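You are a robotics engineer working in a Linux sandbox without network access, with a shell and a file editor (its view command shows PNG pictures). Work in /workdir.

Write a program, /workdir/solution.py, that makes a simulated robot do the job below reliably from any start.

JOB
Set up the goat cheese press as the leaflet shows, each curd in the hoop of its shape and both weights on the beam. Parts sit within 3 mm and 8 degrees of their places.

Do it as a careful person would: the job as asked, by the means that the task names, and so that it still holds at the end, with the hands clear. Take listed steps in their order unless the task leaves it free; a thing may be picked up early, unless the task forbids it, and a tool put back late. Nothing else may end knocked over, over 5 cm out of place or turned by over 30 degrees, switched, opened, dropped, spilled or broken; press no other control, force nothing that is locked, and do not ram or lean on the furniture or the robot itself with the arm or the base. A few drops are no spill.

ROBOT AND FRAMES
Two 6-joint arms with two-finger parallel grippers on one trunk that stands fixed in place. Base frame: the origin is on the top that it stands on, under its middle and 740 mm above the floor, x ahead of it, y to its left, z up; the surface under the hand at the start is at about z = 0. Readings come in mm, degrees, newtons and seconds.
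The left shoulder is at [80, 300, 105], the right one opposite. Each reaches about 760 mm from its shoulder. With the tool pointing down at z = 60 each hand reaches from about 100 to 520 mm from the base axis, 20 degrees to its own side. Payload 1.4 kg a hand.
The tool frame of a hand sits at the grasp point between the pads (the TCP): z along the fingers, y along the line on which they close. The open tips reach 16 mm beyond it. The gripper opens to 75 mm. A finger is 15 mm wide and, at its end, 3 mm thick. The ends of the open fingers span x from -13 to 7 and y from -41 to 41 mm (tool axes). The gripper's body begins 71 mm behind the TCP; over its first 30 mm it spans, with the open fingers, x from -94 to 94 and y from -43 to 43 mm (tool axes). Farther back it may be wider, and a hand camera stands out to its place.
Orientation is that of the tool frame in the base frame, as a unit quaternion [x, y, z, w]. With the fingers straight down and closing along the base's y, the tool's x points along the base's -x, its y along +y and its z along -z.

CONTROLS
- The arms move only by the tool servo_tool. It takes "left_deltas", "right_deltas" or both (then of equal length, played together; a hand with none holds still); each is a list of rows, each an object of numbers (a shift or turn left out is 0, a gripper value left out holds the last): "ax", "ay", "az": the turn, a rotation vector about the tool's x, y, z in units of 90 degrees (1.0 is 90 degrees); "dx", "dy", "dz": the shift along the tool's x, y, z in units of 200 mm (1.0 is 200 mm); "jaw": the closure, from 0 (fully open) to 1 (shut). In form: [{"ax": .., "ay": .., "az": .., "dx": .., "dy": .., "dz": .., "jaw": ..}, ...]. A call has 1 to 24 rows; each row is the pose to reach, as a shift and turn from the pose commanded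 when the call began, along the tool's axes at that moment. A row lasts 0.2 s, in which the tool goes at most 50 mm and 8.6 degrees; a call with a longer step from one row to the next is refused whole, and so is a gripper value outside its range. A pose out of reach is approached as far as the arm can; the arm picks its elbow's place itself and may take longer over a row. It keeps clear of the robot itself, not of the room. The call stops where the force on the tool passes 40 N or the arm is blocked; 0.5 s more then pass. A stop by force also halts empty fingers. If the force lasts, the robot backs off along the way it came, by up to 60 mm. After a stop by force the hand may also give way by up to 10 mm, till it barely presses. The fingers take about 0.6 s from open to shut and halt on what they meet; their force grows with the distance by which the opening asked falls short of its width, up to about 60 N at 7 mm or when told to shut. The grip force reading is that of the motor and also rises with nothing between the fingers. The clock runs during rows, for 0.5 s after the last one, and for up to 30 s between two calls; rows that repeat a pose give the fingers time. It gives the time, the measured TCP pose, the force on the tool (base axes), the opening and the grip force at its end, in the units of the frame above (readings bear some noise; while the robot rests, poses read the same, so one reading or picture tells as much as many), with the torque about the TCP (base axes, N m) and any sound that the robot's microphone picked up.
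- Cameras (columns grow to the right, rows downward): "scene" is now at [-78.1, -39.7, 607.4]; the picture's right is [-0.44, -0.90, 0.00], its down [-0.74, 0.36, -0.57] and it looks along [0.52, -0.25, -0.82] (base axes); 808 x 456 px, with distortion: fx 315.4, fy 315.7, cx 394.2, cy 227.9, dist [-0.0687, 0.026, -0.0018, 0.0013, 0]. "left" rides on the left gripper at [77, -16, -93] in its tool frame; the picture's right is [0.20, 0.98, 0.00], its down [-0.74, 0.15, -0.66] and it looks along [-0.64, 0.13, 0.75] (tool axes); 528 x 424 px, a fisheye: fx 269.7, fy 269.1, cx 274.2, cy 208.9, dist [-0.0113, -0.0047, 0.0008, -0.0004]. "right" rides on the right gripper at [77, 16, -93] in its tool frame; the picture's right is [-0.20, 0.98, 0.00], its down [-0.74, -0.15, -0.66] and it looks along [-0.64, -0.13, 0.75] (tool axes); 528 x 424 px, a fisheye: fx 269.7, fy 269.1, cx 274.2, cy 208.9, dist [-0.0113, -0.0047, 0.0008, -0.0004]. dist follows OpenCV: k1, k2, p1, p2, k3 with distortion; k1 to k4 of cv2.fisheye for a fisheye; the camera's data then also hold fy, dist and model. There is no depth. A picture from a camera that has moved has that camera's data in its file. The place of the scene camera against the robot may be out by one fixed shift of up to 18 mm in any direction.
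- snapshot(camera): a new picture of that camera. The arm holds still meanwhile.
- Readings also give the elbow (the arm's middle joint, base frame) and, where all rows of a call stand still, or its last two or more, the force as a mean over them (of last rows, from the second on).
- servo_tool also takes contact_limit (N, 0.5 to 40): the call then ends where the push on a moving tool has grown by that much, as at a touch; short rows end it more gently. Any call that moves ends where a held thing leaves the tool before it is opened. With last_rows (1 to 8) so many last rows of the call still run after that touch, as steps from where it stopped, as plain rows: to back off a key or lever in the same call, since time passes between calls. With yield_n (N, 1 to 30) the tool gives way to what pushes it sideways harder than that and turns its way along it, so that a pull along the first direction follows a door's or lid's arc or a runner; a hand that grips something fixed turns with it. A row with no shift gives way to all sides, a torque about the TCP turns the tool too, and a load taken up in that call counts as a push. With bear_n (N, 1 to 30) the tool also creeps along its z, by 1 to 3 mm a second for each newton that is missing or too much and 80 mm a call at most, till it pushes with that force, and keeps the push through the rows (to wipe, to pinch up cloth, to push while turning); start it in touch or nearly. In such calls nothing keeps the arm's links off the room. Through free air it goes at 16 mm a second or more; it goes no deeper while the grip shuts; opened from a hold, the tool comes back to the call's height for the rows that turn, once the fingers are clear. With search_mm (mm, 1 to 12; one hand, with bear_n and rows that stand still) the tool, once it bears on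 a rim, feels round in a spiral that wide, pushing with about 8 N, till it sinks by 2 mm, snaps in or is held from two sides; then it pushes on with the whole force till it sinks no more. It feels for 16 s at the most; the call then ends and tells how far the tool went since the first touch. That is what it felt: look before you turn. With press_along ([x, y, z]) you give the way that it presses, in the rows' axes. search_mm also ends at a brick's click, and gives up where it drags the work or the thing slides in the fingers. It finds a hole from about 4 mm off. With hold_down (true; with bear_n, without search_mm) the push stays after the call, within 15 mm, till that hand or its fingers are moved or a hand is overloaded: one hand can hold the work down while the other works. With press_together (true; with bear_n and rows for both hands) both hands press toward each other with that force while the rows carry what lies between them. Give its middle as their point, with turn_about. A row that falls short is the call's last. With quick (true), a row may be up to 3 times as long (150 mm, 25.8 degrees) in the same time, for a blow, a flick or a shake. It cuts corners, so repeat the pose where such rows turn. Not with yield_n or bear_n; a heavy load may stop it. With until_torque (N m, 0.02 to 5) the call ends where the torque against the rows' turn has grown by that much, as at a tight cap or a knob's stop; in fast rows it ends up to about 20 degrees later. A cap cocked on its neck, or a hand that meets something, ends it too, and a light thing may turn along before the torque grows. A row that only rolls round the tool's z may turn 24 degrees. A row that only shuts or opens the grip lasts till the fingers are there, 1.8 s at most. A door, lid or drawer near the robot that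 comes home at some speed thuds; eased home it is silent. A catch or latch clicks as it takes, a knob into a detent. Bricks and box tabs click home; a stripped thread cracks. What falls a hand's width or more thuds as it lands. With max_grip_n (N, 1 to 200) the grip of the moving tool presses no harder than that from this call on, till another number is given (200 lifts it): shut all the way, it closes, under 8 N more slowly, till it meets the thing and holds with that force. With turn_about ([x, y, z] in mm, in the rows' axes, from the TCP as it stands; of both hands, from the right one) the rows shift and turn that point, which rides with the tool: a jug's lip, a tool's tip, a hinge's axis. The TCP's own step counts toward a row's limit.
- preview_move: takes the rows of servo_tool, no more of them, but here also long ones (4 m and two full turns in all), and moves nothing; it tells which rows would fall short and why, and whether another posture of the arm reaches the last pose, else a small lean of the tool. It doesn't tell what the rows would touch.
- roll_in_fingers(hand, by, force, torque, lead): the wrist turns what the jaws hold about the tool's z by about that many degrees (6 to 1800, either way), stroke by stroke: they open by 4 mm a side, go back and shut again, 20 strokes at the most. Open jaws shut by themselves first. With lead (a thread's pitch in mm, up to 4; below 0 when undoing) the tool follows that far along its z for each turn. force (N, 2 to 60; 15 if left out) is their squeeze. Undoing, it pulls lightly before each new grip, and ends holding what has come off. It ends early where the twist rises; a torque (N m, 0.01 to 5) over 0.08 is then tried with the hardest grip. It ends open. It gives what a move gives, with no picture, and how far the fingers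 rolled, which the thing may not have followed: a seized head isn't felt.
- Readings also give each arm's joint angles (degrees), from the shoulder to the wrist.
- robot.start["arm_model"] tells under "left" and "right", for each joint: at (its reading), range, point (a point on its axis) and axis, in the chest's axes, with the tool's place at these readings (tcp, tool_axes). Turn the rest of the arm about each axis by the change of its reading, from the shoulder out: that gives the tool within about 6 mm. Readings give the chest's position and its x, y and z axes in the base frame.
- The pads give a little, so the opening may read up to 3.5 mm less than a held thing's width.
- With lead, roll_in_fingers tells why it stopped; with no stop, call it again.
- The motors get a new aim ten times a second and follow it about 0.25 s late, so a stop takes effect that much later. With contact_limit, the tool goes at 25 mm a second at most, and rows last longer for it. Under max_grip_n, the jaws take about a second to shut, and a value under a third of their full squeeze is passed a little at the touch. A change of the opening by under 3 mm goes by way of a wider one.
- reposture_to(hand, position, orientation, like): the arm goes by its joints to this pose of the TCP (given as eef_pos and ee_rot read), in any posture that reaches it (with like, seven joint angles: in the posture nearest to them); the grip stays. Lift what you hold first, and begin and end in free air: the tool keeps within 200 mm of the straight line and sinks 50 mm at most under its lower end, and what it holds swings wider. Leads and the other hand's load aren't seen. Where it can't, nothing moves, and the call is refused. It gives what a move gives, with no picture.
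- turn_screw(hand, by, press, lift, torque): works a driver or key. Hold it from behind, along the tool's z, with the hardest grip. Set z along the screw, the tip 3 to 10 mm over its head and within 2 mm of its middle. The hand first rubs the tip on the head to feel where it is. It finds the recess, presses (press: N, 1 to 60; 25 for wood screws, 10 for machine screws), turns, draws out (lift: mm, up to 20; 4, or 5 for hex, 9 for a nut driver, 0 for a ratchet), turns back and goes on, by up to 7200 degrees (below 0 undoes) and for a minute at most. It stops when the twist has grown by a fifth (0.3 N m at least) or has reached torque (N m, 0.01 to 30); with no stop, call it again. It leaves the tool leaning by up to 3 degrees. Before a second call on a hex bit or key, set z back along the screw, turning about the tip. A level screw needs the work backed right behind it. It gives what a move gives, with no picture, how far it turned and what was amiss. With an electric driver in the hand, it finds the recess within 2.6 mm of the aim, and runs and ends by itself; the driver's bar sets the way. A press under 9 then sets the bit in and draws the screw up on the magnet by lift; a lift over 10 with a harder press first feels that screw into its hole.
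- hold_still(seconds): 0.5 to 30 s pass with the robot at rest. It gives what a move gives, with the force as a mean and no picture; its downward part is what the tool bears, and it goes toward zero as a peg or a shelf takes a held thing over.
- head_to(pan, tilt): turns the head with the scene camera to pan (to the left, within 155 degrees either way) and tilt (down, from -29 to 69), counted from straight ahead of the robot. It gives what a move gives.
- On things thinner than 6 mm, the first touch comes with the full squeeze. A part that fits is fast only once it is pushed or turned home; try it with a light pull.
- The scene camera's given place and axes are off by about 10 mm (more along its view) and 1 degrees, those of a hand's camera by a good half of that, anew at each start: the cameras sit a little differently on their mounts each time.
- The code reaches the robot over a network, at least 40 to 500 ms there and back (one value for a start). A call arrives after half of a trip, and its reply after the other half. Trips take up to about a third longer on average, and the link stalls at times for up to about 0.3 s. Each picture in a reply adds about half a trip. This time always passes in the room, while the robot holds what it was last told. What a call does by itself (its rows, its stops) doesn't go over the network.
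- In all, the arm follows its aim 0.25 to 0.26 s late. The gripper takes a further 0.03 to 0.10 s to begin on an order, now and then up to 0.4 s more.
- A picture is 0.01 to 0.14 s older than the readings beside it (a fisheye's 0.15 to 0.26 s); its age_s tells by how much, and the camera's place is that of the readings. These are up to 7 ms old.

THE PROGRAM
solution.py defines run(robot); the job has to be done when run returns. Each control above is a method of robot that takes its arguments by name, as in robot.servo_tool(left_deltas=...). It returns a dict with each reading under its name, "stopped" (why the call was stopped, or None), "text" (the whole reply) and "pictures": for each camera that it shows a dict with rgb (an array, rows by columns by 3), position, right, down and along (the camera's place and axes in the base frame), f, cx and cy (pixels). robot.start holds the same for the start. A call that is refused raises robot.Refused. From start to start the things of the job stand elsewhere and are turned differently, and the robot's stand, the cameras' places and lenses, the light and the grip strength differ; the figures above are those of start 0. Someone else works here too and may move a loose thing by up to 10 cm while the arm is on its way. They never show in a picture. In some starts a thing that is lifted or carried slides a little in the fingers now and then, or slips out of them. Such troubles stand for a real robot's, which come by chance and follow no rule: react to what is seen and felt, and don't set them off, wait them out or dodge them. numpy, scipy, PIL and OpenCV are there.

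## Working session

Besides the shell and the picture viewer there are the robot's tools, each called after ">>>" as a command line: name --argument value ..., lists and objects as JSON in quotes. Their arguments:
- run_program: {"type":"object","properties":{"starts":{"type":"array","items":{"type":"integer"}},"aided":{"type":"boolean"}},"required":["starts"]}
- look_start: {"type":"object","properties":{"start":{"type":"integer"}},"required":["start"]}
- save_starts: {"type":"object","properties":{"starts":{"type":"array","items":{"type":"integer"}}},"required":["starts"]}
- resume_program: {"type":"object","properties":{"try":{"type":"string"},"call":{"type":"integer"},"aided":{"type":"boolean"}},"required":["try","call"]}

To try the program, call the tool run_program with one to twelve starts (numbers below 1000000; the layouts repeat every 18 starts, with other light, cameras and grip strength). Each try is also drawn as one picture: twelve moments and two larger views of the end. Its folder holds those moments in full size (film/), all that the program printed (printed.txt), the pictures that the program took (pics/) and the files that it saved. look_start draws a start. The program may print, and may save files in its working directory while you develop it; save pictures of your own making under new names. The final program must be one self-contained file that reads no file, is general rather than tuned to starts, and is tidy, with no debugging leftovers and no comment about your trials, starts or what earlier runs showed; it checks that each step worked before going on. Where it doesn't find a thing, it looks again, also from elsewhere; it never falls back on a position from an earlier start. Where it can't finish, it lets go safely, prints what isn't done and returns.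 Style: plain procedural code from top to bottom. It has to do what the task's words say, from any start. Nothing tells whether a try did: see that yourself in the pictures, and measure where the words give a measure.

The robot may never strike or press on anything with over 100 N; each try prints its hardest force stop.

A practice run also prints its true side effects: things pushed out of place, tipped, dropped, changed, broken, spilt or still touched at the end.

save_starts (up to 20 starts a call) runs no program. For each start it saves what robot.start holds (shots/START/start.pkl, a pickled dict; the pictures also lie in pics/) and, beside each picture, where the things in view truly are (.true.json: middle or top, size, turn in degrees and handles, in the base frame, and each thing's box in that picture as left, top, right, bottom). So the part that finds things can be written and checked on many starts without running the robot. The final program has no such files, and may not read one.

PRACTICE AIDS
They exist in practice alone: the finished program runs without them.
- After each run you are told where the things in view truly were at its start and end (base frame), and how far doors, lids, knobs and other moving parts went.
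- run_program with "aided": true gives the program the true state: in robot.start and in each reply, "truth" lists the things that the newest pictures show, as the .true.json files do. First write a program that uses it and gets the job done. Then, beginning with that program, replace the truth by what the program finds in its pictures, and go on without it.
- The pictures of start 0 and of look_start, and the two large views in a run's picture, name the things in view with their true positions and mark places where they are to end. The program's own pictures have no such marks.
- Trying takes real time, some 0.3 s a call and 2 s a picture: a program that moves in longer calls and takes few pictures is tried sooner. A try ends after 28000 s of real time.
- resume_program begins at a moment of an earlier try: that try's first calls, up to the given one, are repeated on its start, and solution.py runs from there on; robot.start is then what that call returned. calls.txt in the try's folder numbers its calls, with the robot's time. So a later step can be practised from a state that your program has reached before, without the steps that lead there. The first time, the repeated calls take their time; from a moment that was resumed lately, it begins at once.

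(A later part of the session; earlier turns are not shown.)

View /workdir/runs/026_start137/film.png

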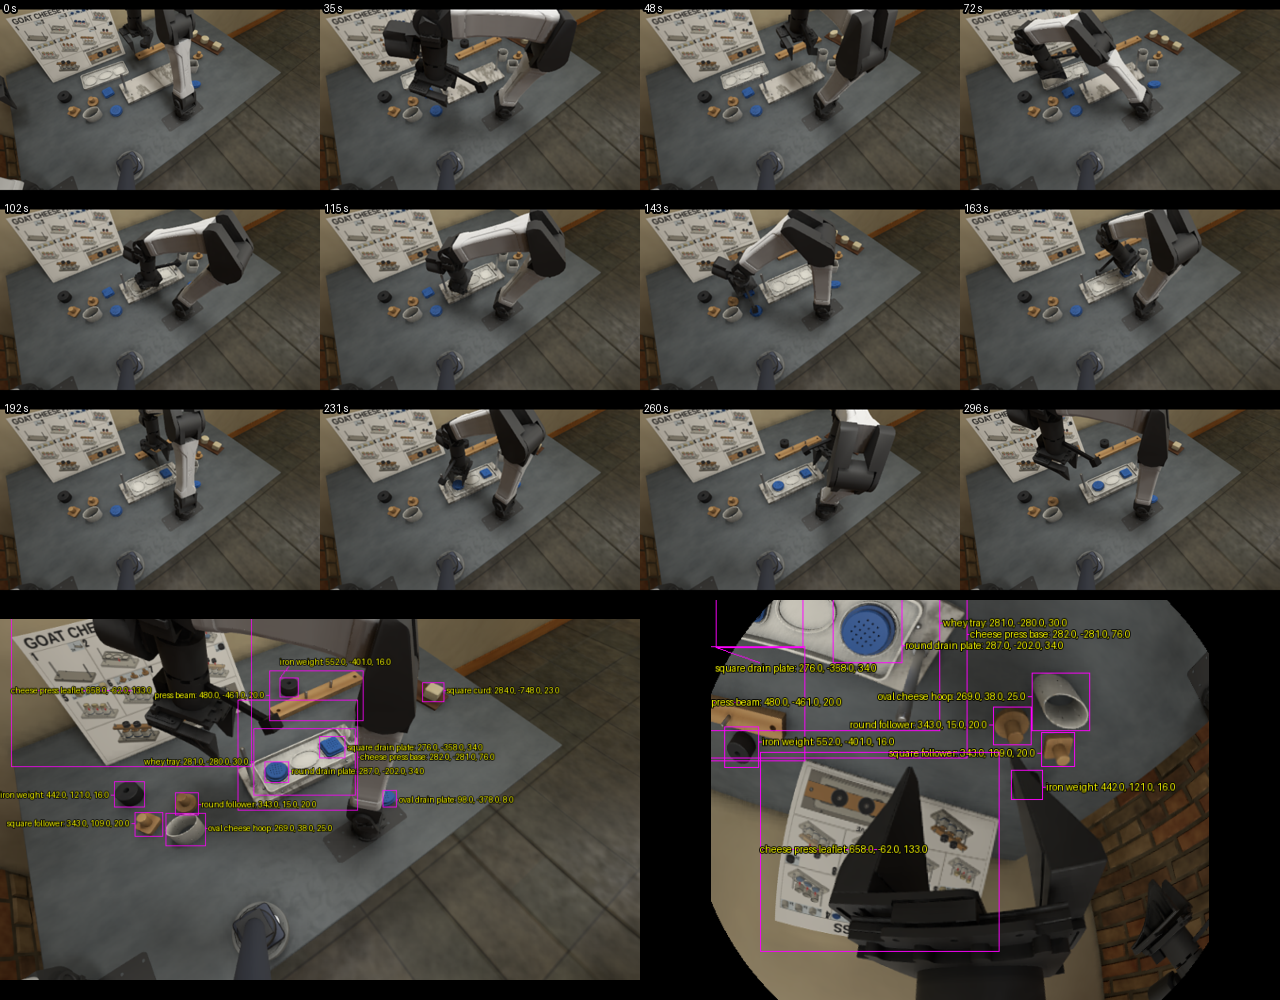

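```bash
cd /workdir; cmp solution.py old3/solution_024.py && echo same; wc -l dev/p?_*.py; cat dev/p3_plan.py
```

```text
same
  429 dev/p1_geom.py
  509 dev/p2_see.py
  302 dev/p3_plan.py
  671 dev/p4_job.py
 1911 total
from p2_see import *


# ---------------------------------------------------------------- room and reach

def hand_pose(position, heading, tilt):
    """The tool with level closing line, its camera side away from the heading and its fingers tilted to it."""
    heading, tilt = np.broadcast_arrays(heading, tilt)
    return pose(turn(heading[..., None] * UP) @ turn(tilt[..., None] * [0, -1, 0]) @ TOOL_DOWN, position)


def gaps_to_things(W, points, radii, but, steep):
    """Distances of balls from the table and the things on it. Height above a thing counts steep times."""
    steep = np.broadcast_to(steep, len(points))
    gaps = (points[:, 2] - radii) * steep
    for name, T in W['poses'].items():
        if name == W['held'] or name in but:
            continue
        model, local = MODELS[name], carry(inverse(T), points)
        near = np.flatnonzero((np.hypot(*local[:, :2].T) < model['radius'] + 45 + radii)
                              & (local[:, 2] < model['height'] + 45 + radii))
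        for solid in model['solids']:
            out = local[near] @ solid['planes'][:, :3].T + solid['planes'][:, 3] + 0.4
            side, over = out[:, :-2].max(1), out[:, -2:].max(1)
            if solid['hole'] is not None:
                side = np.maximum(side, 0.4 - (local[near] @ solid['hole'][:, :3].T + solid['hole'][:, 3]).max(1))
            gap = np.hypot(np.maximum(side, 0), np.maximum(over, 0)) + np.minimum(np.maximum(side, over), 0)
            gaps[near] = np.minimum(gaps[near], np.maximum(gap - radii[near], (over - radii[near]) * steep[near]))
    return gaps


def gaps_to_segment(points, a, b):
    along = np.clip(((points - a) * (b - a)).sum(-1) / ((b - a) ** 2).sum(-1), 0, 1)
    return np.linalg.norm(points - a - along[..., None] * (b - a), axis=-1)


def clearance(W, tools, opening, but=(), steep=1, load=None):
    """How far hand, arm and load keep from all things and from the robot, for each tool pose."""
    balls = gripper_balls(opening)
    hand = carry(tools, balls[:, :3])
    shoulder, elbow, joint, wrist = np.moveaxis(forward(W['arm'], joints_for(W['arm'], tools)[0])[1], 1, 0)
    own = np.minimum.reduce([gaps_to_segment(hand, W['arm']['foot'], W['arm']['foot'] + UP * 40) - 84,
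                             gaps_to_segment(hand, shoulder[:, None], elbow[:, None]) - 50,
                             np.hypot(hand[..., 0], hand[..., 1]) - 60]) - balls[:, 3]
    forearm = [joint + (elbow - joint) * k for k in (0, 0.2, 0.4, 0.6)]
    upper_arm = [shoulder + (elbow - shoulder) * k for k in (0.5, 0.7, 0.87, 1)]
    points = [hand, np.stack([wrist] + forearm + upper_arm, 1)]
    radii = [balls[:, 3], [36] * 5 + [55, 68, 78, 74]]
    if load is not None:
        points.append(carry(tools, load))
        radii.append(np.zeros(len(load)))
        own = np.hstack([own, gaps_to_segment(points[-1], W['arm']['foot'], W['arm']['foot'] + UP * 100) - 48])
    points, radii = np.concatenate(points, 1), np.tile(np.concatenate(radii), len(tools))
    gaps = gaps_to_things(W, points.reshape(-1, 3), radii, but, np.where(radii < 3.5, steep, 1)).reshape(len(tools), -1)
    return np.minimum(gaps.min(1), own.min(1))


def load_points(W):
    return carry(W['poses'][W['held']], MODELS[W['held']]['skin']) if W['held'] else None


def leaned_to_reach(W, tools, room=2.5 * DEG, pivot=np.zeros(3), axis=None):
    """Tool poses leaned outward as little as brings them within reach, and the leans (inf: no lean does).

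    They turn about a pivot in the tool frame, round the given axis or else square to the way out."""
    tools, leaned = tools.copy(), np.full(len(tools), np.inf)
    axes = np.cross(unit((tools[:, :3, 3] - W['arm']['foot']) * [1, 1, 0]), UP)
    axes = axes if axis is None else np.sign(axes @ axis)[:, None] * axis
    for leans in np.split(np.r_[0:10:0.5, 10:61] * DEG, [1, 26]):
        todo = np.flatnonzero(np.isinf(leaned))
        if len(todo):
            turns = turn((axes[todo, None] * leans[:, None]).reshape(-1, 3)).reshape(len(todo), -1, 3, 3)
            about = (tools[todo] @ pose(np.eye(3), pivot))[:, None]
            tries = pose(turns @ about[..., :3, :3], about[..., :3, 3]) @ pose(np.eye(3), -pivot)
            fits = joints_to_read(W, tries)[1] > np.broadcast_to(room, len(tools))[todo, None]
            tools[todo] = tries[np.arange(len(todo)), fits.argmax(1)]
            leaned[todo] = np.where(fits.any(1), leans[fits.argmax(1)], np.inf)
    return tools, leaned


# ---------------------------------------------------------------- ways

def polar(W, T):
    """A tool pose as radius, bearing and height round the arm's foot, and three angles from straight down."""
    x, y, _ = T[:3, 3] - W['arm']['foot']
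    bearing = np.arctan2(y, x)
    angles = Rotation.from_matrix(turn(-bearing * UP) @ T[:3, :3] @ TOOL_DOWN).as_euler('ZYX')
    return np.r_[np.hypot(x, y), bearing, T[2, 3], angles]


def from_polar(W, c):
    axes = turn(c[..., 1:2] * UP) @ Rotation.from_euler('ZYX', c[..., 3:]).as_matrix() @ TOOL_DOWN
    place = np.stack([c[..., 0] * np.cos(c[..., 1]), c[..., 0] * np.sin(c[..., 1]), c[..., 2]], -1)
    return pose(axes, place + W['arm']['foot'])


def leg_length(a, b):
    return np.linalg.norm((b - a) * [1, (a[0] + b[0]) / 2, 1, 130, 130, 130])


def try_way(W, keys, opening, margin):
    """The poses along a way through key points, and by how much their clearance beats the margin."""
    legs = [np.linspace(a, b, int(leg_length(a, b) / 12) + 2)[1:] for a, b in zip(keys, keys[1:])]
    tools = from_polar(W, np.vstack([keys[:1]] + legs))
    gone = np.r_[0, np.cumsum(np.linalg.norm(np.diff(tools[:, :3, 3], axis=0), axis=1))]
    rooms = joints_to_read(W, tools[[0, -1]])[1] - 1e-4
    rooms = np.minimum(rooms[0] + np.sqrt(gone) * 0.4 * DEG, rooms[1] + np.sqrt(gone[-1] - gone) * 0.4 * DEG)
    tools, leans = leaned_to_reach(W, tools, np.minimum(rooms, 2.5 * DEG))
    if np.isinf(leans).any():
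        return tools, -1e3
    gaps = clearance(W, tools, opening, load=load_points(W))
    needed = np.minimum(margin, np.minimum(gaps[0] + 0.15 * gone, gaps[-1] + 0.15 * (gone[-1] - gone)) - 1.5)
    return tools, (gaps - needed).min()


def lowered(W, tools, opening):
    """A way with a load, brought as far down as is free so that a slip does little harm, and its price."""
    feet = (tools @ W['poses'][W['held']])[:, 2, 3]
    lowest, waiting = feet.copy(), np.arange(1, len(tools) - 1)
    while len(waiting):
        lower = (np.ceil(lowest[waiting] / 8) - 1) * 8
        tries = lifted(tools[waiting], (lower - feet[waiting])[:, None])
        free = (clearance(W, tries, opening, load=load_points(W)) > 18) & (joints_to_read(W, tries)[1] > DEG)
        waiting = waiting[free]
        lowest[waiting] = lower[free]
    turns = np.linalg.norm(step_of(inverse(tools[:-1]) @ tools[1:])[:, 3:], axis=1)
    steps = np.hypot(np.linalg.norm(np.diff(tools[:, :2, 3], axis=0), axis=1), 130 * turns)
    apart = np.abs(np.subtract.outer(*[np.r_[0, np.cumsum(steps)]] * 2))
    widened = np.where(apart < 55, lowest, 0).max(1)
    bridged = np.where(apart < 45, widened, np.inf).min(1)
    heights = np.minimum((bridged - 1.5 * apart).max(1), feet)
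    lengths = np.hypot(steps, np.diff(heights))
    return lifted(tools, (heights - feet)[:, None])[np.r_[True, lengths > 0.01]], lengths @ np.maximum(heights[1:], 35)


def ways_over(W, a, up_a, up_b, b, height, goal):
    """Prices and key points of ways that rise from a to up_a, pass at a height and sink from up_b to b."""
    ways = [(0, [a, up_a, up_b, b])]
    for share in (0, 0.25, 0.5, 0.75, 1):
        for radius in (150, 190, 240, 300, 360, 420):
            via = np.r_[radius, a[1] + (b[1] - a[1]) * share, height, a[3:] + (b[3:] - a[3:]) * share]
            ways.append((40, [a, up_a, via, up_b, b]))
    for radius in (170, 300, 360, 420):
        ways.append((80, [a, up_a, *[np.r_[radius, c[1], height, c[3:]] for c in (a, b)], up_b, b]))
    for side in (-125, 125) if W['held'] else ():
        beside = polar(W, pose(goal[:3, :3], goal[:3, 3] + (goal @ W['poses'][W['held']])[:3, 1] * side))
        beside[2] = up_b[2]
        ways.append((-60, [a, up_a, beside, up_b, b]))
    return ways


def ways_between(W, a, b, goal):
    """Key points of ways from a to b, those first that are short, and low with a load or high without.

    Last come those on which the hand leans far out, which bends the arm and so raises its elbow."""
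    ways = [(0, [a, b])] if leg_length(a, b) < 70 else []
    low = min(a[2], b[2])
    for height in np.r_[low + np.array([20, 50, 75, 105]), 170, 195, 215] if W['held'] else (110, 150, 190, 215):
        ups = np.array([np.r_[c[:2], max(c[2], height), c[3:]] for c in (a, b)])
        leaned = [polar(W, T) for T in leaned_to_reach(W, from_polar(W, ups), 14 * DEG)[0]]
        for extra, (up_a, up_b) in [(0, ups), (1000, leaned)]:
            extra += 3 * height if W['held'] else -0.5 * height
            ways += [(price + extra, keys) for price, keys in ways_over(W, a, up_a, up_b, b, height, goal)]
    return [keys for _, keys in sorted(ways, key=lambda way: way[0] + sum(map(leg_length, way[1], way[1][1:])))]


def plan_way(W, goal, opening):
    """Tool poses along a free way, or along the least tight one. None if there is none."""
    margin = 13 if W['held'] else 18
    free, tight = [], (None, 6 - margin)
    for keys in ways_between(W, polar(W, tool_pose(W)), polar(W, goal), goal):
        tools, spare = try_way(W, keys, opening, margin)
        if spare < 0:
            tight = max(tight, (tools, spare), key=lambda way: way[1])
        elif not W['held'] or len(keys) == 2:
            return tools
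        else:
            free.append(lowered(W, tools, opening))
            if len(free) == 8:
                break
    return min(free, key=lambda way: way[1])[0] if free else tight[0]


def viewpoint(W, point, nearest=165):
    """A free tool pose, little turned from the present one, from which the camera looks steeply down on a point."""
    choices = np.arange(-180, 180, 20), (-15, 0, 15), nearest + np.arange(0, 180, 25)
    swing, tilt, distance = np.array(np.meshgrid(*choices)).reshape(3, -1)
    tools = hand_pose(np.zeros(3), yaw_of(tool_pose(W) @ pose(TOOL_DOWN, np.zeros(3))) + swing * DEG, tilt * DEG)
    seen = carry(W['mount'], np.outer(distance, unit(np.array([0, -0.4, 1]))))
    tools[:, :3, 3] = point - np.einsum('nij,nj->ni', tools[:, :3, :3], seen)
    costs = np.abs(swing) / 40 + distance / 30 + tilt / 12 + 99 * (joints_to_read(W, tools)[1] < 3 * DEG)
    best = np.argsort(costs)[:120]
    return tools[best[(costs[best] + np.maximum(22 - clearance(W, tools[best], W['opening']), 0)).argmin()]]


# ---------------------------------------------------------------- grasps

# For each kind of part: how high over its foot the fingertips end, the squeeze in N, the gap
# on each side of it on the way in and on letting go, and how far it goes down into its seat while held.
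GRIPS = {'tray': (6.5, 200, 7, 3.5, 8), 'plate': (7.6, 30, 7, 6.5, 4.5), 'hoop': (28.0, 20, 7, 3.5, 8),
         'curd': (14.0, 14, 8, 3.5, 12), 'follower': (19.0, 30, 9, 4, 12), 'beam': (2.8, 200, 8, 5, 41),
         'weight': (6.0, 200, 8, 4, 24)}
FINGERTIPS = np.array([(7, 0, 16.5), (-5, 0, 16)])
HOVER = 36.0


def kind_of(name):
    return name.split()[-1]


def holds_of(name):
    """Ways to hold a part: (place along its x and y, heading, width, drawback)."""
    kind, around = kind_of(name), np.arange(24) * 15 * DEG
    if kind == 'tray':
        return [(0, y, heading, 4, 0) for y in (-48.3, 48.3) for heading in (0, np.pi)]
    if kind == 'beam':
        return [(x, 0, heading, 48, 2 * (x != 0) + abs(x) / 20) for x in range(-90, 91, 30) for heading in (0, np.pi)]
    if kind in ('weight', 'follower'):
        return [(0, 0, heading, 54.7 if kind == 'weight' else 21.8, 0) for heading in around]
    a, b = np.array(SHAPES[name.split()[0]][:2]) - {'plate': 3.8, 'hoop': 0, 'curd': 4.4}[kind]
    if not name.startswith('oval'):
        return [(0, 0, heading, 2 * a, 0) for heading in (around if name.startswith('round') else around[::6])]
    holds = []
    for heading in around[::6]:
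        for skew in (0, -18 * DEG, 18 * DEG):
            width = 2 * np.hypot(a * np.sin(heading + skew), b * np.cos(heading + skew))
            drawback = 7 * (skew != 0) + 3 * (width > 55) + 6 * (width > 65)
            holds.append((0, 0, heading + skew, round(width, 1), drawback))
    return holds


def grasps_of(name):
    """Tool poses in a part's frame with the fingers round it, the widths between them and their drawbacks."""
    x, y, heading, width, drawback, tilt = np.array(
        [(*hold, tilt) for hold in holds_of(name) for tilt in range(-20, 51, 5)]).T
    tools = hand_pose(np.zeros(3), heading, tilt * DEG)
    pinch = np.einsum('nij,nj->ni', tools[:, :3, :3], np.c_[0.5 + tilt / 30, 0 * tilt, 12 + 0 * tilt])
    tools[:, :3, 3] = np.c_[x, y, 0 * x] - pinch
    tools[:, 2, 3] += GRIPS[kind_of(name)][0] - carry(tools, FINGERTIPS)[..., 2].min(1)
    return tools, width, drawback + 0.11 * np.abs(tilt)


def backed_off(tools, height):
    """Tool poses drawn back along the fingers till they have risen by height."""
    return pose(tools[..., :3, :3], tools[..., :3, 3] + tools[..., :3, 2] * height / tools[..., 2, 2:3])


def lifted(tools, height):
    return pose(tools[..., :3, :3], tools[..., :3, 3] + UP * height)


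def ease(W, name, stages, opening):
    """How easy it is for the hand to pass through stages of poses; below 0 it can't.

    Poses like those at which something went wrong count less."""
    rounded = stages[0].reshape(-1, 16).round(2) + 0.0
    _, first, index = np.unique(rounded, axis=0, return_index=True, return_inverse=True)
    stages = [tools[first] for tools in stages]
    room = np.min([joints_to_read(W, tools)[1] for tools in stages], axis=0) / DEG
    scores, fit = np.full(len(room), -99.0), np.flatnonzero(room > 1)
    if len(fit):
        gap = np.min([clearance(W, tools[fit], opening, [name], 4) for tools in stages], axis=0)
        twist = np.abs(joints_for(W['arm'], stages[0][fit])[0][:, 5]) / DEG
        merit = 6 * np.log(np.clip(gap, 1, 16)) + 3 * np.log(np.minimum(room[fit], 8)) + (120 - twist) / 80
        for failed in W['failed']:
            off = step_of(inverse(failed) @ stages[0][fit])
            alike = (np.linalg.norm(off[:, :3], axis=1) < 20) & (np.linalg.norm(off[:, 3:], axis=1) < 18 * DEG)
            merit *= np.where(alike, 0.6, 1)
        scores[fit] = np.where(gap > 1.5, merit, gap - 50)
    return scores[index.ravel()]


def ease_of_setting(W, name, tools, clear, width):
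    """How easy it is to set a part down with the tool at these poses, coming from clear above."""
    highest = lifted(tools, (clear + 6) if kind_of(name) != 'beam' else 25)
    opening = min(width + 2 * GRIPS[kind_of(name)][3], 75)
    return ease(W, name, [tools, (tools + highest) / 2, highest, backed_off(tools, 15)], opening)


def choose_grasp(W, name, goals, clear):
    """The best grasp (in the part's frame) and its width for bringing a part to one of some poses, or None."""
    tools, widths, drawbacks = grasps_of(name)
    scores = -drawbacks
    for width in np.unique(widths):
        same = np.flatnonzero(widths == width)
        picks = W['poses'][name] @ tools[same]
        stages = [picks, backed_off(picks, 18), backed_off(picks, HOVER), lifted(picks, 4)]
        taking = ease(W, name, stages, min(width + 2 * GRIPS[kind_of(name)][2], 75))
        scores[same] += np.where(taking > 0, taking, -1e3)
        same = same[taking > 0]
        if len(same):
            places = (goals[None] @ tools[same, None]).reshape(-1, 4, 4)
            setting = ease_of_setting(W, name, places, clear, width).reshape(len(same), -1).max(1)
            scores[same] += np.where(setting > 0, 1.5 * setting, -1e3)
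    best = scores.argmax()
    return (tools[best], widths[best]) if scores[best] > -100 else None


def turned_alike(name, T):
    """All poses in which a part looks as it does at T."""
    period = MODELS[name]['symmetry'] or 15 * DEG
    return T @ pose(turn(np.outer(np.arange(0, 2 * np.pi - 1e-3, period), UP)), np.zeros(3))
```

```bash
cd /workdir; cat dev/p1_geom.py
```

```text
"""Sets up the goat cheese press with the right arm.

The hand's readings are off by millimetres and degrees, so every picture of the hand camera is
matched against edge models of the parts. One Kalman filter holds the arm's calibration, the
poses of the parts and the pose of the part in the fingers. Lengths are in mm, angles in radians.
"""
import cv2
import numpy as np
from scipy.spatial import ConvexHull
from scipy.spatial.transform import Rotation

DEG = np.pi / 180
UP = np.array([0.0, 0.0, 1.0])
TOOL_DOWN = np.diag([-1.0, 1.0, -1.0])


# ---------------------------------------------------------------- poses

def turn(vector):
    return Rotation.from_rotvec(vector).as_matrix()


def turn_of(matrix):
    return Rotation.from_matrix(matrix).as_rotvec()


def pose(rotation, position):
    rotation, position = np.asarray(rotation, float), np.asarray(position, float)
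    out = np.zeros(np.broadcast_shapes(rotation.shape[:-2], position.shape[:-1]) + (4, 4))
    out[..., :3, :3], out[..., :3, 3], out[..., 3, 3] = rotation, position, 1
    return out


def upright(x, y, z, yaw=0.0):
    return pose(turn(UP * yaw), [x, y, z])


def inverse(T):
    back = np.swapaxes(T[..., :3, :3], -1, -2)
    return pose(back, -(back @ T[..., :3, 3:])[..., 0])


def carry(T, points):
    return points @ np.swapaxes(T[..., :3, :3], -1, -2) + T[..., None, :3, 3]


def nudge(step):
    """The pose of a six-vector (shift, turn)."""
    return pose(turn(step[..., 3:]), step[..., :3])


def step_of(T):
    return np.concatenate([T[..., :3, 3], turn_of(T[..., :3, :3])], -1)


def raised(T, height):
    return pose(T[:3, :3], T[:3, 3] + UP * height)


def yaw_of(T):
    return np.arctan2(T[1, 0] - T[0, 1], T[0, 0] + T[1, 1])


def tilt_of(T):
    return np.arccos(np.clip(T[2, 2], -1, 1))


def wrap(angle, period=2 * np.pi):
    return (angle + period / 2) % period - period / 2


def unit(vectors):
    return vectors / (np.linalg.norm(vectors, axis=-1, keepdims=True) + 1e-12)


def spread(shift, angle):
    """Six standard deviations from three in mm and three in degrees."""
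    return np.concatenate([np.broadcast_to(shift, 3), np.broadcast_to(angle, 3) * DEG])


# ---------------------------------------------------------------- models of the parts

# Outlines are (half length, half width, corner radius); a radius of None is an ellipse.
SHAPES = {'round': (28.5, 28.5, None), 'oval': (35.0, 22.5, None), 'square': (26.0, 26.0, 10.3)}
SYMMETRY = {'round': 0.0, 'oval': np.pi, 'square': np.pi / 2}
RING_PLACES = {'round': -78.0, 'oval': 1.0, 'square': 78.0}
SLAB_TOP, ROD_TOP, ROD_PLACE, PEG_PLACE = 22.0, 152.0, 140.0, 45.0
TRAY_FLOOR, BOARD_TOP = 4.0, 8.0

# Colours of top faces, as multiples of the table's colour.
WHITE, STEEL, CREAM = (2.3, 2.2, 2.1), (1.45, 1.4, 1.35), (2.3, 2.05, 1.6)
BLUE, WOOD, BROWN, BLACK = (0.75, 1.1, 1.75), (2.0, 1.45, 0.9), (1.2, 0.78, 0.58), (0.5, 0.48, 0.49)


def circle(radius):
    return (radius, radius, None)


def outline(shape, offset, counts):
    """Points and outward normals round a shape that has grown by offset."""
    a, b, r = shape
    if r is None:
        t = (np.arange(counts[0]) + 0.5) * 2 * np.pi / counts[0]
        a, b = a + offset, b + offset
        return np.c_[a * np.cos(t), b * np.sin(t)], unit(np.c_[b * np.cos(t), a * np.sin(t)])
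    r = max(r + offset, 0) if r else 0
    half = np.array([a, b]) + offset
    points, normals = [], []
    for side, corner in enumerate([(1, 1), (-1, 1), (-1, -1), (1, -1)]):
        out = np.array([np.cos(side * np.pi / 2), np.sin(side * np.pi / 2)])
        n = counts[1 - side % 2]
        along = ((np.arange(n) + 0.5) / n * 2 - 1) * (half[1 - side % 2] - r)
        points.append(out * half[side % 2] + np.outer(along, [-out[1], out[0]]))
        normals.append(np.tile(out, (n, 1)))
        if r:
            t = (side + (np.arange(counts[2]) + 0.5) / counts[2]) * np.pi / 2
            arc = np.c_[np.cos(t), np.sin(t)]
            points.append((half - r) * corner + r * arc)
            normals.append(arc)
    return np.vstack(points), np.vstack(normals)


def new_model(symmetry, mass, colour):
    return dict(rings=[], walls=[], solids=[], skin=[], symmetry=symmetry, mass=mass, colour=colour)


def add_edges(model, shape, counts, profile, centre=(0, 0), colour=None, skip=()):
    """Adds the edges of a profile of (offset, height) swept round a shape.

    The profile runs up the outside and then inward; its two ends only give directions."""
    colour = colour or model['colour']
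    profile = np.array(profile, float)
    faces = unit(np.diff(profile, axis=0))[:, ::-1] * [1, -1]
    for i in range(1, len(profile) - 1):
        offset, z = profile[i]
        if faces[i, 0] > 0.99 and profile[i + 1, 1] - z > 5 and shape[2] != 0:
            points, normals = outline(shape, profile[i + 1, 0], (72,) if shape[2] is None else (1, 1, 16))
            count = int(np.clip((profile[i + 1, 1] - z) // 5, 2, 14))
            heights = np.linspace(z, profile[i + 1, 1], count + 2)[1:-1]
            model['walls'].append((points + centre, normals, heights, colour))
        if i not in skip:
            points, normals = outline(shape, offset, counts)
            one = np.ones((len(points), 1))
            model['rings'].append(np.hstack([
                points + centre, z * one, normals[:, ::-1] * [-1, 1], 0 * one,
                normals * faces[i - 1, 0], faces[i - 1, 1] * one,
                normals * faces[i, 0], faces[i, 1] * one, one * colour]))


def add_solid(model, shape, offset, foot, top, centre=(0, 0), hole=None, colour=None):
    """Adds a prism, a little inside the true surface, that hides things and is in the hand's way."""
    def planes(grown):
        points, normals = outline(shape, grown, (24,) if shape[2] is None else (1, 1, 3))
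        return np.c_[normals, 0 * normals[:, 0], -((points + centre) * normals).sum(1)]
    model['solids'].append(dict(
        planes=np.vstack([planes(offset - 0.5), [0, 0, -1, foot + 0.3], [0, 0, 1, 0.3 - top]]),
        hole=None if hole is None else planes(hole + 0.5), colour=colour or model['colour']))
    counts = (16,) if shape[2] is None else (int(shape[0] // 5) + 1, int(shape[1] // 5) + 1, 1)
    points = outline(shape, offset, counts)[0] + centre
    model['skin'] += [np.c_[points, np.full(len(points), z)] for z in (foot, top)]


def finish(model, top_face, shade):
    """top_face is (shape, offset, height): the face by which the part is first found."""
    model['rings'], model['skin'] = np.vstack(model['rings']), np.vstack(model['skin'])
    model['height'] = model['skin'][:, 2].max()
    model['radius'] = np.hypot(*model['skin'][:, :2].T).max() + 2
    model['top_face'], model['shade'] = top_face, shade
    return model


def leaflet_model():
    """A sheet that leans back along its own y, with its foot on the x axis."""
    m, up_sheet = new_model(2 * np.pi, 0.1, WHITE), np.array([0, 150.0, 260.0])
    face = unit(np.cross([1, 0, 0], up_sheet))
    corners = np.array([(x, 0, 4.5) for x in (-210, 210, 210, -210)]) + np.outer([0, 0, 1, 1], up_sheet)
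    planes = [np.r_[face, -face @ corners[0] + 0.5], np.r_[-face, face @ corners[0] - 60]]
    for a, b in zip(corners, np.roll(corners, -1, 0)):
        out = unit(np.cross(b - a, face))
        points = np.linspace(a, b, 32)[1:-1]
        m['rings'].append(np.hstack([points, np.tile(np.r_[unit(b - a), -face, face, WHITE], (30, 1))]))
        m['skin'].append(points)
        planes.append(np.r_[out, -out @ a + 0.5])
    m['solids'].append(dict(planes=np.array(planes), hole=None, colour=WHITE))
    return finish(m, (None, 0, 0), 'white')


def build_models():
    models = {'leaflet': leaflet_model()}

    m, slab = new_model(np.pi, 2.2, WHITE), (157.6, 59.6, 0)
    add_edges(m, slab, (76, 24), [(-9, 0.9), (-1.1, 0.9), (0, 21.5), (-9, 21.5)])
    add_solid(m, slab, -0.6, 0.9, 21.5)
    for at in [(ROD_PLACE, 0), (-ROD_PLACE, 0)]:
        add_edges(m, circle(5), (10,), [(3, 25), (0, 25), (0, 148), (-2.2, 151.6), (-5, 151.6)],
                  at, STEEL, skip=(1, 2))
        add_edges(m, circle(9), (12,), [(-3, 22.3), (0, 22.3), (0, 25), (-3, 25)], at, STEEL, skip=(2,))
        add_solid(m, circle(5), 0, 22, ROD_TOP - 1, at, colour=STEEL)
    for at in [(90, 54.4), (-90, 54.4), (90, -54.4), (-90, -54.4), (124.5, 25), (-124.5, -25)]:
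        add_edges(m, circle(3), (8,), [(-1, 22), (0, 22), (0, 28), (-1, 28)], at, STEEL, skip=(1, 2))
    models['base'] = finish(m, (slab, 0, 22), 'white')

    m, rim = new_model(2 * np.pi, 0.2, WHITE), (120.5, 50.0, 12.6)
    add_edges(m, rim, (32, 12, 3), [(-9, 0.9), (-0.1, 0.9), (0, 15.2), (-2.9, 15.2), (-2.9, 4.2), (-9, 4.2)])
    for name, shape in SHAPES.items():
        add_edges(m, shape, (32,) if shape[2] is None else (6, 6, 2),
                  [(4, 4), (4, 8.1), (2.6, 8.1), (1.2, 6.3), (0.7, 4.4), (-5, 4.4)], (RING_PLACES[name], 0), skip=(2,))
        add_solid(m, shape, 4, TRAY_FLOOR, 8, (RING_PLACES[name], 0), hole=1.3)
    add_solid(m, rim, 0, 0.9, 15, hole=-3)
    add_solid(m, rim, 0, 0.9, TRAY_FLOOR)
    models['tray'] = finish(m, (rim, 0, 15), 'white')

    m, bar = new_model(np.pi, 0.17, WOOD), (158.0, 24.0, 0)
    add_edges(m, bar, (50, 8), [(-9, 0.5), (-0.2, 0.5), (0, 16.1), (-9, 16.1)])
    add_solid(m, bar, 0, 0.5, 16)
    for side in (1, -1):
        add_edges(m, circle(5.9), (14,), [(3, 16), (0, 16), (0, 0)], (side * ROD_PLACE, 0))
        add_edges(m, circle(4.45), (10,), [(3, 16), (0, 16), (0, 37), (-2, 37)], (side * PEG_PLACE, 0), STEEL,
                  skip=(2,))
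        add_solid(m, circle(4.45), 0, 16, 40, (side * PEG_PLACE, 0), colour=STEEL)
    models['beam'] = finish(m, (bar, 0, 16), 'wood')

    m, plank = new_model(np.pi, 0.1, BROWN), (124.4, 42.0, 0)
    add_edges(m, plank, (30, 12), [(-9, 1.5), (0, 1.5), (0, BOARD_TOP), (-9, BOARD_TOP)])
    add_solid(m, plank, 0, 1.5, BOARD_TOP)
    models['board'] = finish(m, (plank, 0, BOARD_TOP), 'brown')

    m = new_model(0.0, 0.5, BLACK)
    add_edges(m, circle(27.5), (40,), [(-9, 0.9), (-0.2, 0.9), (0, 29.8), (-9, 29.8)])
    add_edges(m, circle(7), (14,), [(3, 30.5), (0, 30.5), (0, 0)])
    add_solid(m, circle(27.4), 0, 0.9, 29.8)
    models['first weight'] = models['second weight'] = finish(m, (circle(27.5), 0, 25), 'black')

    for name, shape in SHAPES.items():
        counts = (48,) if shape[2] is None else (8, 8, 4)
        m = new_model(SYMMETRY[name], 0.04, BLUE)
        add_edges(m, shape, counts,
                  [(-9, 0.8), (-0.4, 0.8), (0, 7.4), (-3.7, 7.4), (-3.7, 13.0), (-5.3, 15.3), (-15, 15.3)])
        add_solid(m, shape, 0, 0.8, 7.3)
        add_solid(m, shape, -3.8, 7, 13.6)
        models[name + ' plate'] = finish(m, (shape, 0, 9), 'blue')

        m = new_model(SYMMETRY[name], 0.03, WHITE)
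        add_edges(m, shape, counts, [(-9, 0.3), (-0.2, 0.3), (0, 50.4), (-1.8, 50.4), (-1.8, 0), (0, 0)], skip=(4,))
        add_solid(m, shape, 0, 0.3, 50.2, hole=-2)
        models[name + ' hoop'] = finish(m, (shape, -1.2, 50), 'rim')

        m = new_model(SYMMETRY[name], 0.06, CREAM)
        add_edges(m, shape, counts, [(-15, 0.3), (-7, 0.3), (-4.4, 3.3), (-4.4, 27.2), (-7, 30.3), (-15, 30.3)])
        add_solid(m, shape, -4.4, 3.4, 27.2)
        add_solid(m, shape, -7, 0, 30)
        models[name + ' curd'] = finish(m, (shape, -4.3, 28), 'cream')
        # In the shade of its hoop only the top face of a curd shows.
        m['sunk'] = new_model(SYMMETRY[name], 0.06, CREAM)
        add_edges(m['sunk'], shape, counts, [(-7, 20), (-7, 30.3), (-15, 30.3)])
        add_solid(m['sunk'], shape, -7, 0, 30)
        finish(m['sunk'], (shape, -7, 30), 'cream')

        m = new_model(SYMMETRY[name], 0.03, WOOD)
        add_edges(m, shape, counts, [(-15, 0.8), (-4.2, 0.8), (-3.9, 12.1), (-15, 12.1)])
        add_edges(m, circle(10.9), (20,), [(5, 12.1), (0, 12.1), (0, 39.6), (-5, 39.6)])
        add_solid(m, shape, -4, 0.8, 12.1)
        add_solid(m, circle(10.9), 0, 12, 39.8)
        models[name + ' follower'] = finish(m, (shape, -3.9, 12), 'wood')
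    return models


MODELS = build_models()
NAMES = list(MODELS)

PINCH = np.array([0.5, 0.0, 12.0])
# The finger on the tool's +y side, with y counted from its pad: two convex pieces.
FINGER_PIECES = [
    np.array([(7, 0, 16.5), (7, 3, 16), (-5, 0, 16), (-5, 3, 15), (7, 7.5, -11), (7, 0, -11),
              (-30, 0, -11), (-30, 4, -11)], float),
    np.array([(7, 7.5, -11), (7, 0, -11), (-30, 0, -11), (-30, 4, -11), (7, 25.5, -52), (7, 26, -66),
              (7, 0, -66), (-62, 0, -48), (-62, 20, -60), (-62, 0, -66)], float)]
FINGER_PLANES = [ConvexHull(piece).equations for piece in FINGER_PIECES]
# Stretches of its outline that the hand camera sees, as (from, to, number of points).
FINGER_EDGES = [((6.9, 3.8, 10.4), (7.1, 6.8, -7.3), 8), ((7.1, 9.2, -15.5), (7.1, 22.2, -46.5), 14),
                ((6.9, 1.7, 16.4), (6.9, 1.7, 16.4), 1), ((4.0, 0.3, 16.4), (-2.5, -0.1, 15.4), 3),
                ((-6.5, -0.1, 13.1), (-32.6, 1.2, -15.4), 16)]


def gripper_model(opening):
    """The fingers and their rail as solids, a little too large, for hiding edges."""
    solids = []
    for side in (1, -1):
        for planes in FINGER_PLANES:
            planes = planes * [1, side, 1, 1]
            planes[:, 3] -= planes[:, 1] * side * opening / 2 + 1.2
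            solids.append(dict(planes=planes, hole=None, colour=BLACK))
    rail = [(1, 0, 0, -12), (-1, 0, 0, -94), (0, 1, 0, -70), (0, -1, 0, -70), (0, 0, 1, 60), (0, 0, -1, -200)]
    solids.append(dict(planes=np.array(rail, float), hole=None, colour=BLACK))
    return dict(solids=solids, radius=400, height=0)


def gripper_balls(opening):
    """Balls (x, y, z, radius) in the tool frame that stand for the hand when ways are planned."""
    finger = [(5, 1.5, 14.5, 1.8), (-3, 1.5, 14, 1.8), (5, 2, 7, 2.3), (-10, 2, 6, 2.3), (4, 3, -1, 3),
              (-17, 2, -2, 3), (3, 4, -10, 4), (-11, 3, -10, 4), (-25, 3, -11, 4), (1, 7, -21, 6),
              (-15, 5, -21, 6), (-33, 4, -22, 6), (0, 11, -32, 7), (-14, 9, -32, 7), (-28, 7, -32, 7),
              (-42, 6, -33, 7), (0, 15, -42, 7), (-14, 13, -43, 8), (-30, 10, -44, 9), (-49, 9, -44, 9),
              (0, 18.5, -52, 7), (0, 19, -62, 7), (-14, 17, -58, 9), (-30, 16, -60, 10), (-50, 15, -60, 11),
              (-5, 17, -74, 10), (-25, 17, -76, 10), (-50, 17, -76, 10), (-75, 17, -76, 11)]
    finger = np.array(finger, float) + [0, opening / 2, 0, 0]
    body = [(x, y, -86, 16) for x in (-80, -57, -33, -9) for y in (-32, -11, 11, 32)]
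    sliders = [(x, y, -69, 10) for x in (-84, -66, -48, -20, -2) for y in (-32, -16, 0, 16, 32)]
    motor = [(-44.5, 0, z, 33) for z in (-110, -135, -160)] + [(-95, 0, -166, 32)]
    camera = [(82, 17, -98, 19), (60, 13, -106, 11), (40, 10, -113, 10), (20, 7, -120, 10), (0, 4, -127, 10)]
    return np.vstack([finger, finger * [1, -1, 1, 1], body, sliders, motor, camera])


# ---------------------------------------------------------------- the arm

TIGHTEST_ELBOW = 155 * DEG
CAL_SIZE = 22
# Joint offsets, sag of joints 2 to 5 per N m, the shift and turn of the foot and those of the hand.
CAL_MEAN = np.r_[np.zeros(6), np.array([0.05, 0.45, 0.45, 1.0]) * DEG, np.zeros(12)]
CAL_SPREAD = np.r_[np.array([2, 1, 1, 3, 2.5, 3, 0.15, 0.15, 0.3, 1]) * DEG,
                   spread(15, 0.6), spread(0.7, 0.4)]


def read_arm(start):
    """The sizes and ranges of the right arm."""
    given = start['arm_model']['right']
    points = np.array(given['point']) + start['chest position']
    at, axes = np.radians(given['at']), np.array(given['tool_axes'])
    out = np.array([np.cos(at[0]), np.sin(at[0]), 0])
    fore = points[4] - points[3]
    tcp = np.array(given['tcp']) + start['chest position']
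    tool = np.array([(tcp - points[6]) @ axes[0], 0, (tcp - points[5]) @ axes[2]])
    ranges = np.radians(given['range'])[[0, 1, 3, 4, 5, 6]]
    ranges[2, 1] = min(ranges[2, 1], TIGHTEST_ELBOW)
    return dict(foot=points[0] * [1, 1, 0], shoulder=((points[1] - points[0]) @ out, points[1, 2]),
                upper=np.linalg.norm(points[3] - points[1]), fore=np.linalg.norm(fore),
                crook=np.arctan2(fore @ out, fore[2]) - at[1] - at[3], tool=tool,
                link=np.linalg.norm(tcp - tool @ axes - points[4]), ranges=ranges)


def forward(arm, q):
    """Tool poses of joint angles, with the places of shoulder, elbow, wrist joint and wrist."""
    q1, q2, q3, q4, q5, q6 = np.moveaxis(q, -1, 0)
    out = np.stack([np.cos(q1), np.sin(q1), 0 * q1], -1)
    across = np.cross(UP, out)

    def pointing(pitch):
        return out * np.sin(pitch)[..., None] + UP * np.cos(pitch)[..., None]
    shoulder = arm['foot'] + out * arm['shoulder'][0] + UP * arm['shoulder'][1]
    elbow = shoulder + arm['upper'] * pointing(q2)
    joint = elbow + arm['fore'] * pointing(q2 + q3 + arm['crook'])
    link = pointing(q2 + q3 + q4)
    wrist = joint + arm['link'] * link
    z = link * np.sin(q5)[..., None] + across * np.cos(q5)[..., None]
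    x0 = np.cross(across, link)
    x = x0 * np.cos(q6)[..., None] + np.cross(z, x0) * np.sin(q6)[..., None]
    axes = np.stack([x, np.cross(z, x), z], -1)
    return pose(axes, wrist + axes @ arm['tool']), np.stack([shoulder, elbow, joint, wrist], -2)


def joints_for(arm, T):
    """Joint angles of tool poses, and how far they keep from their ends (below 0: out of reach)."""
    x, z = T[..., :3, 0], T[..., :3, 2]
    wrist = T[..., :3, 3] - T[..., :3, :3] @ arm['tool'] - arm['foot']
    q1 = np.arctan2(wrist[..., 1], wrist[..., 0])
    out = np.stack([np.cos(q1), np.sin(q1), 0 * q1], -1)
    across = np.cross(UP, out)
    q5 = np.arccos(np.clip((z * across).sum(-1), -1, 1))
    pitch = np.arctan2((z * out).sum(-1), z[..., 2]) % (2 * np.pi)
    x0 = out * np.cos(pitch)[..., None] - UP * np.sin(pitch)[..., None]
    q6 = np.arctan2((x * np.cross(z, x0)).sum(-1), (x * x0).sum(-1))
    r = (wrist * out).sum(-1) - arm['link'] * np.sin(pitch) - arm['shoulder'][0]
    h = wrist[..., 2] - arm['link'] * np.cos(pitch) - arm['shoulder'][1]
    a, b = arm['upper'], arm['fore']
    bend = np.arccos(np.clip((r * r + h * h - a * a - b * b) / (2 * a * b), -1, 1))
    q2 = np.arctan2(r, h) - np.arctan2(b * np.sin(bend), a + b * np.cos(bend))
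    q3 = bend - arm['crook']
    q = np.stack([q1, q2, q3, pitch - q2 - q3, q5, q6], -1)
    room = np.minimum(q - arm['ranges'][:, 0], arm['ranges'][:, 1] - q).min(-1)
    return q, np.minimum(room, (bend - 12 * DEG) / 2)


def joint_errors(W, q, cal):
    """What the joints truly stand at, less their readings: fixed offsets and sag under weight."""
    T, places = forward(W['arm'], q)
    shoulder, elbow, joint, wrist = np.moveaxis(places, -2, 0)
    tcp = T[..., :3, 3]
    weights = [((shoulder + elbow) / 2, 1.2), ((elbow + joint) / 2, 1.0), (joint, 0.5),
               ((wrist + tcp) / 2, 0.9), (tcp, W['load'])]
    across = np.stack([-np.sin(q[..., 0]), np.cos(q[..., 0]), 0 * q[..., 0]], -1)
    swing = np.cross(across, unit(wrist - joint))
    errors = cal[..., :6] + 0 * q
    for i, (at, axis, first) in enumerate([(shoulder, across, 0), (elbow, across, 1), (joint, across, 3),
                                           (wrist, swing, 3)]):
        torque = sum((np.cross(c - at, -UP) * axis).sum(-1) * mass for c, mass in weights[first:]) * 9.81e-3
        errors[..., 1 + i] += cal[..., 6 + i] * torque
    return errors


def calibrated(W, reading, cal):
    """The true tool pose that belongs to a read one."""
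    q = joints_for(W['arm'], reading)[0]
    return nudge(cal[..., 10:16]) @ forward(W['arm'], q + joint_errors(W, q, cal))[0] @ nudge(cal[..., 16:22])


def calibration_slopes(W, reading, mount):
    """How a frame on the hand moves with each figure of the calibration."""
    steps = np.diag(CAL_SPREAD * 1e-3)
    here = calibrated(W, reading, W['cal']) @ mount
    return (step_of(inverse(here) @ calibrated(W, reading, W['cal'] + steps) @ mount) / steps.sum(1)[:, None]).T


def joints_to_read(W, T):
    """The joint readings at which the tool truly has the pose T, and their room."""
    cal = W['cal']
    true = joints_for(W['arm'], inverse(nudge(cal[10:16])) @ T @ inverse(nudge(cal[16:22]) @ nudge(W['play'])))[0]
    q = true - joint_errors(W, true - cal[:6], cal)
    ranges = W['arm']['ranges']
    bend = np.minimum(q[..., 2], true[..., 2]) + W['arm']['crook']
    return q, np.minimum(np.minimum(q - ranges[:, 0], ranges[:, 1] - q).min(-1), (bend - 12 * DEG) / 2)


def tool_pose(W):
    return calibrated(W, W['reading'], W['cal']) @ nudge(W['play'])


def part_pose(W, name):
    """The pose of a part in the room; that of a held part is kept in the tool frame."""
    return tool_pose(W) @ W['poses'][name] if name == W['held'] else W['poses'][name]
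```

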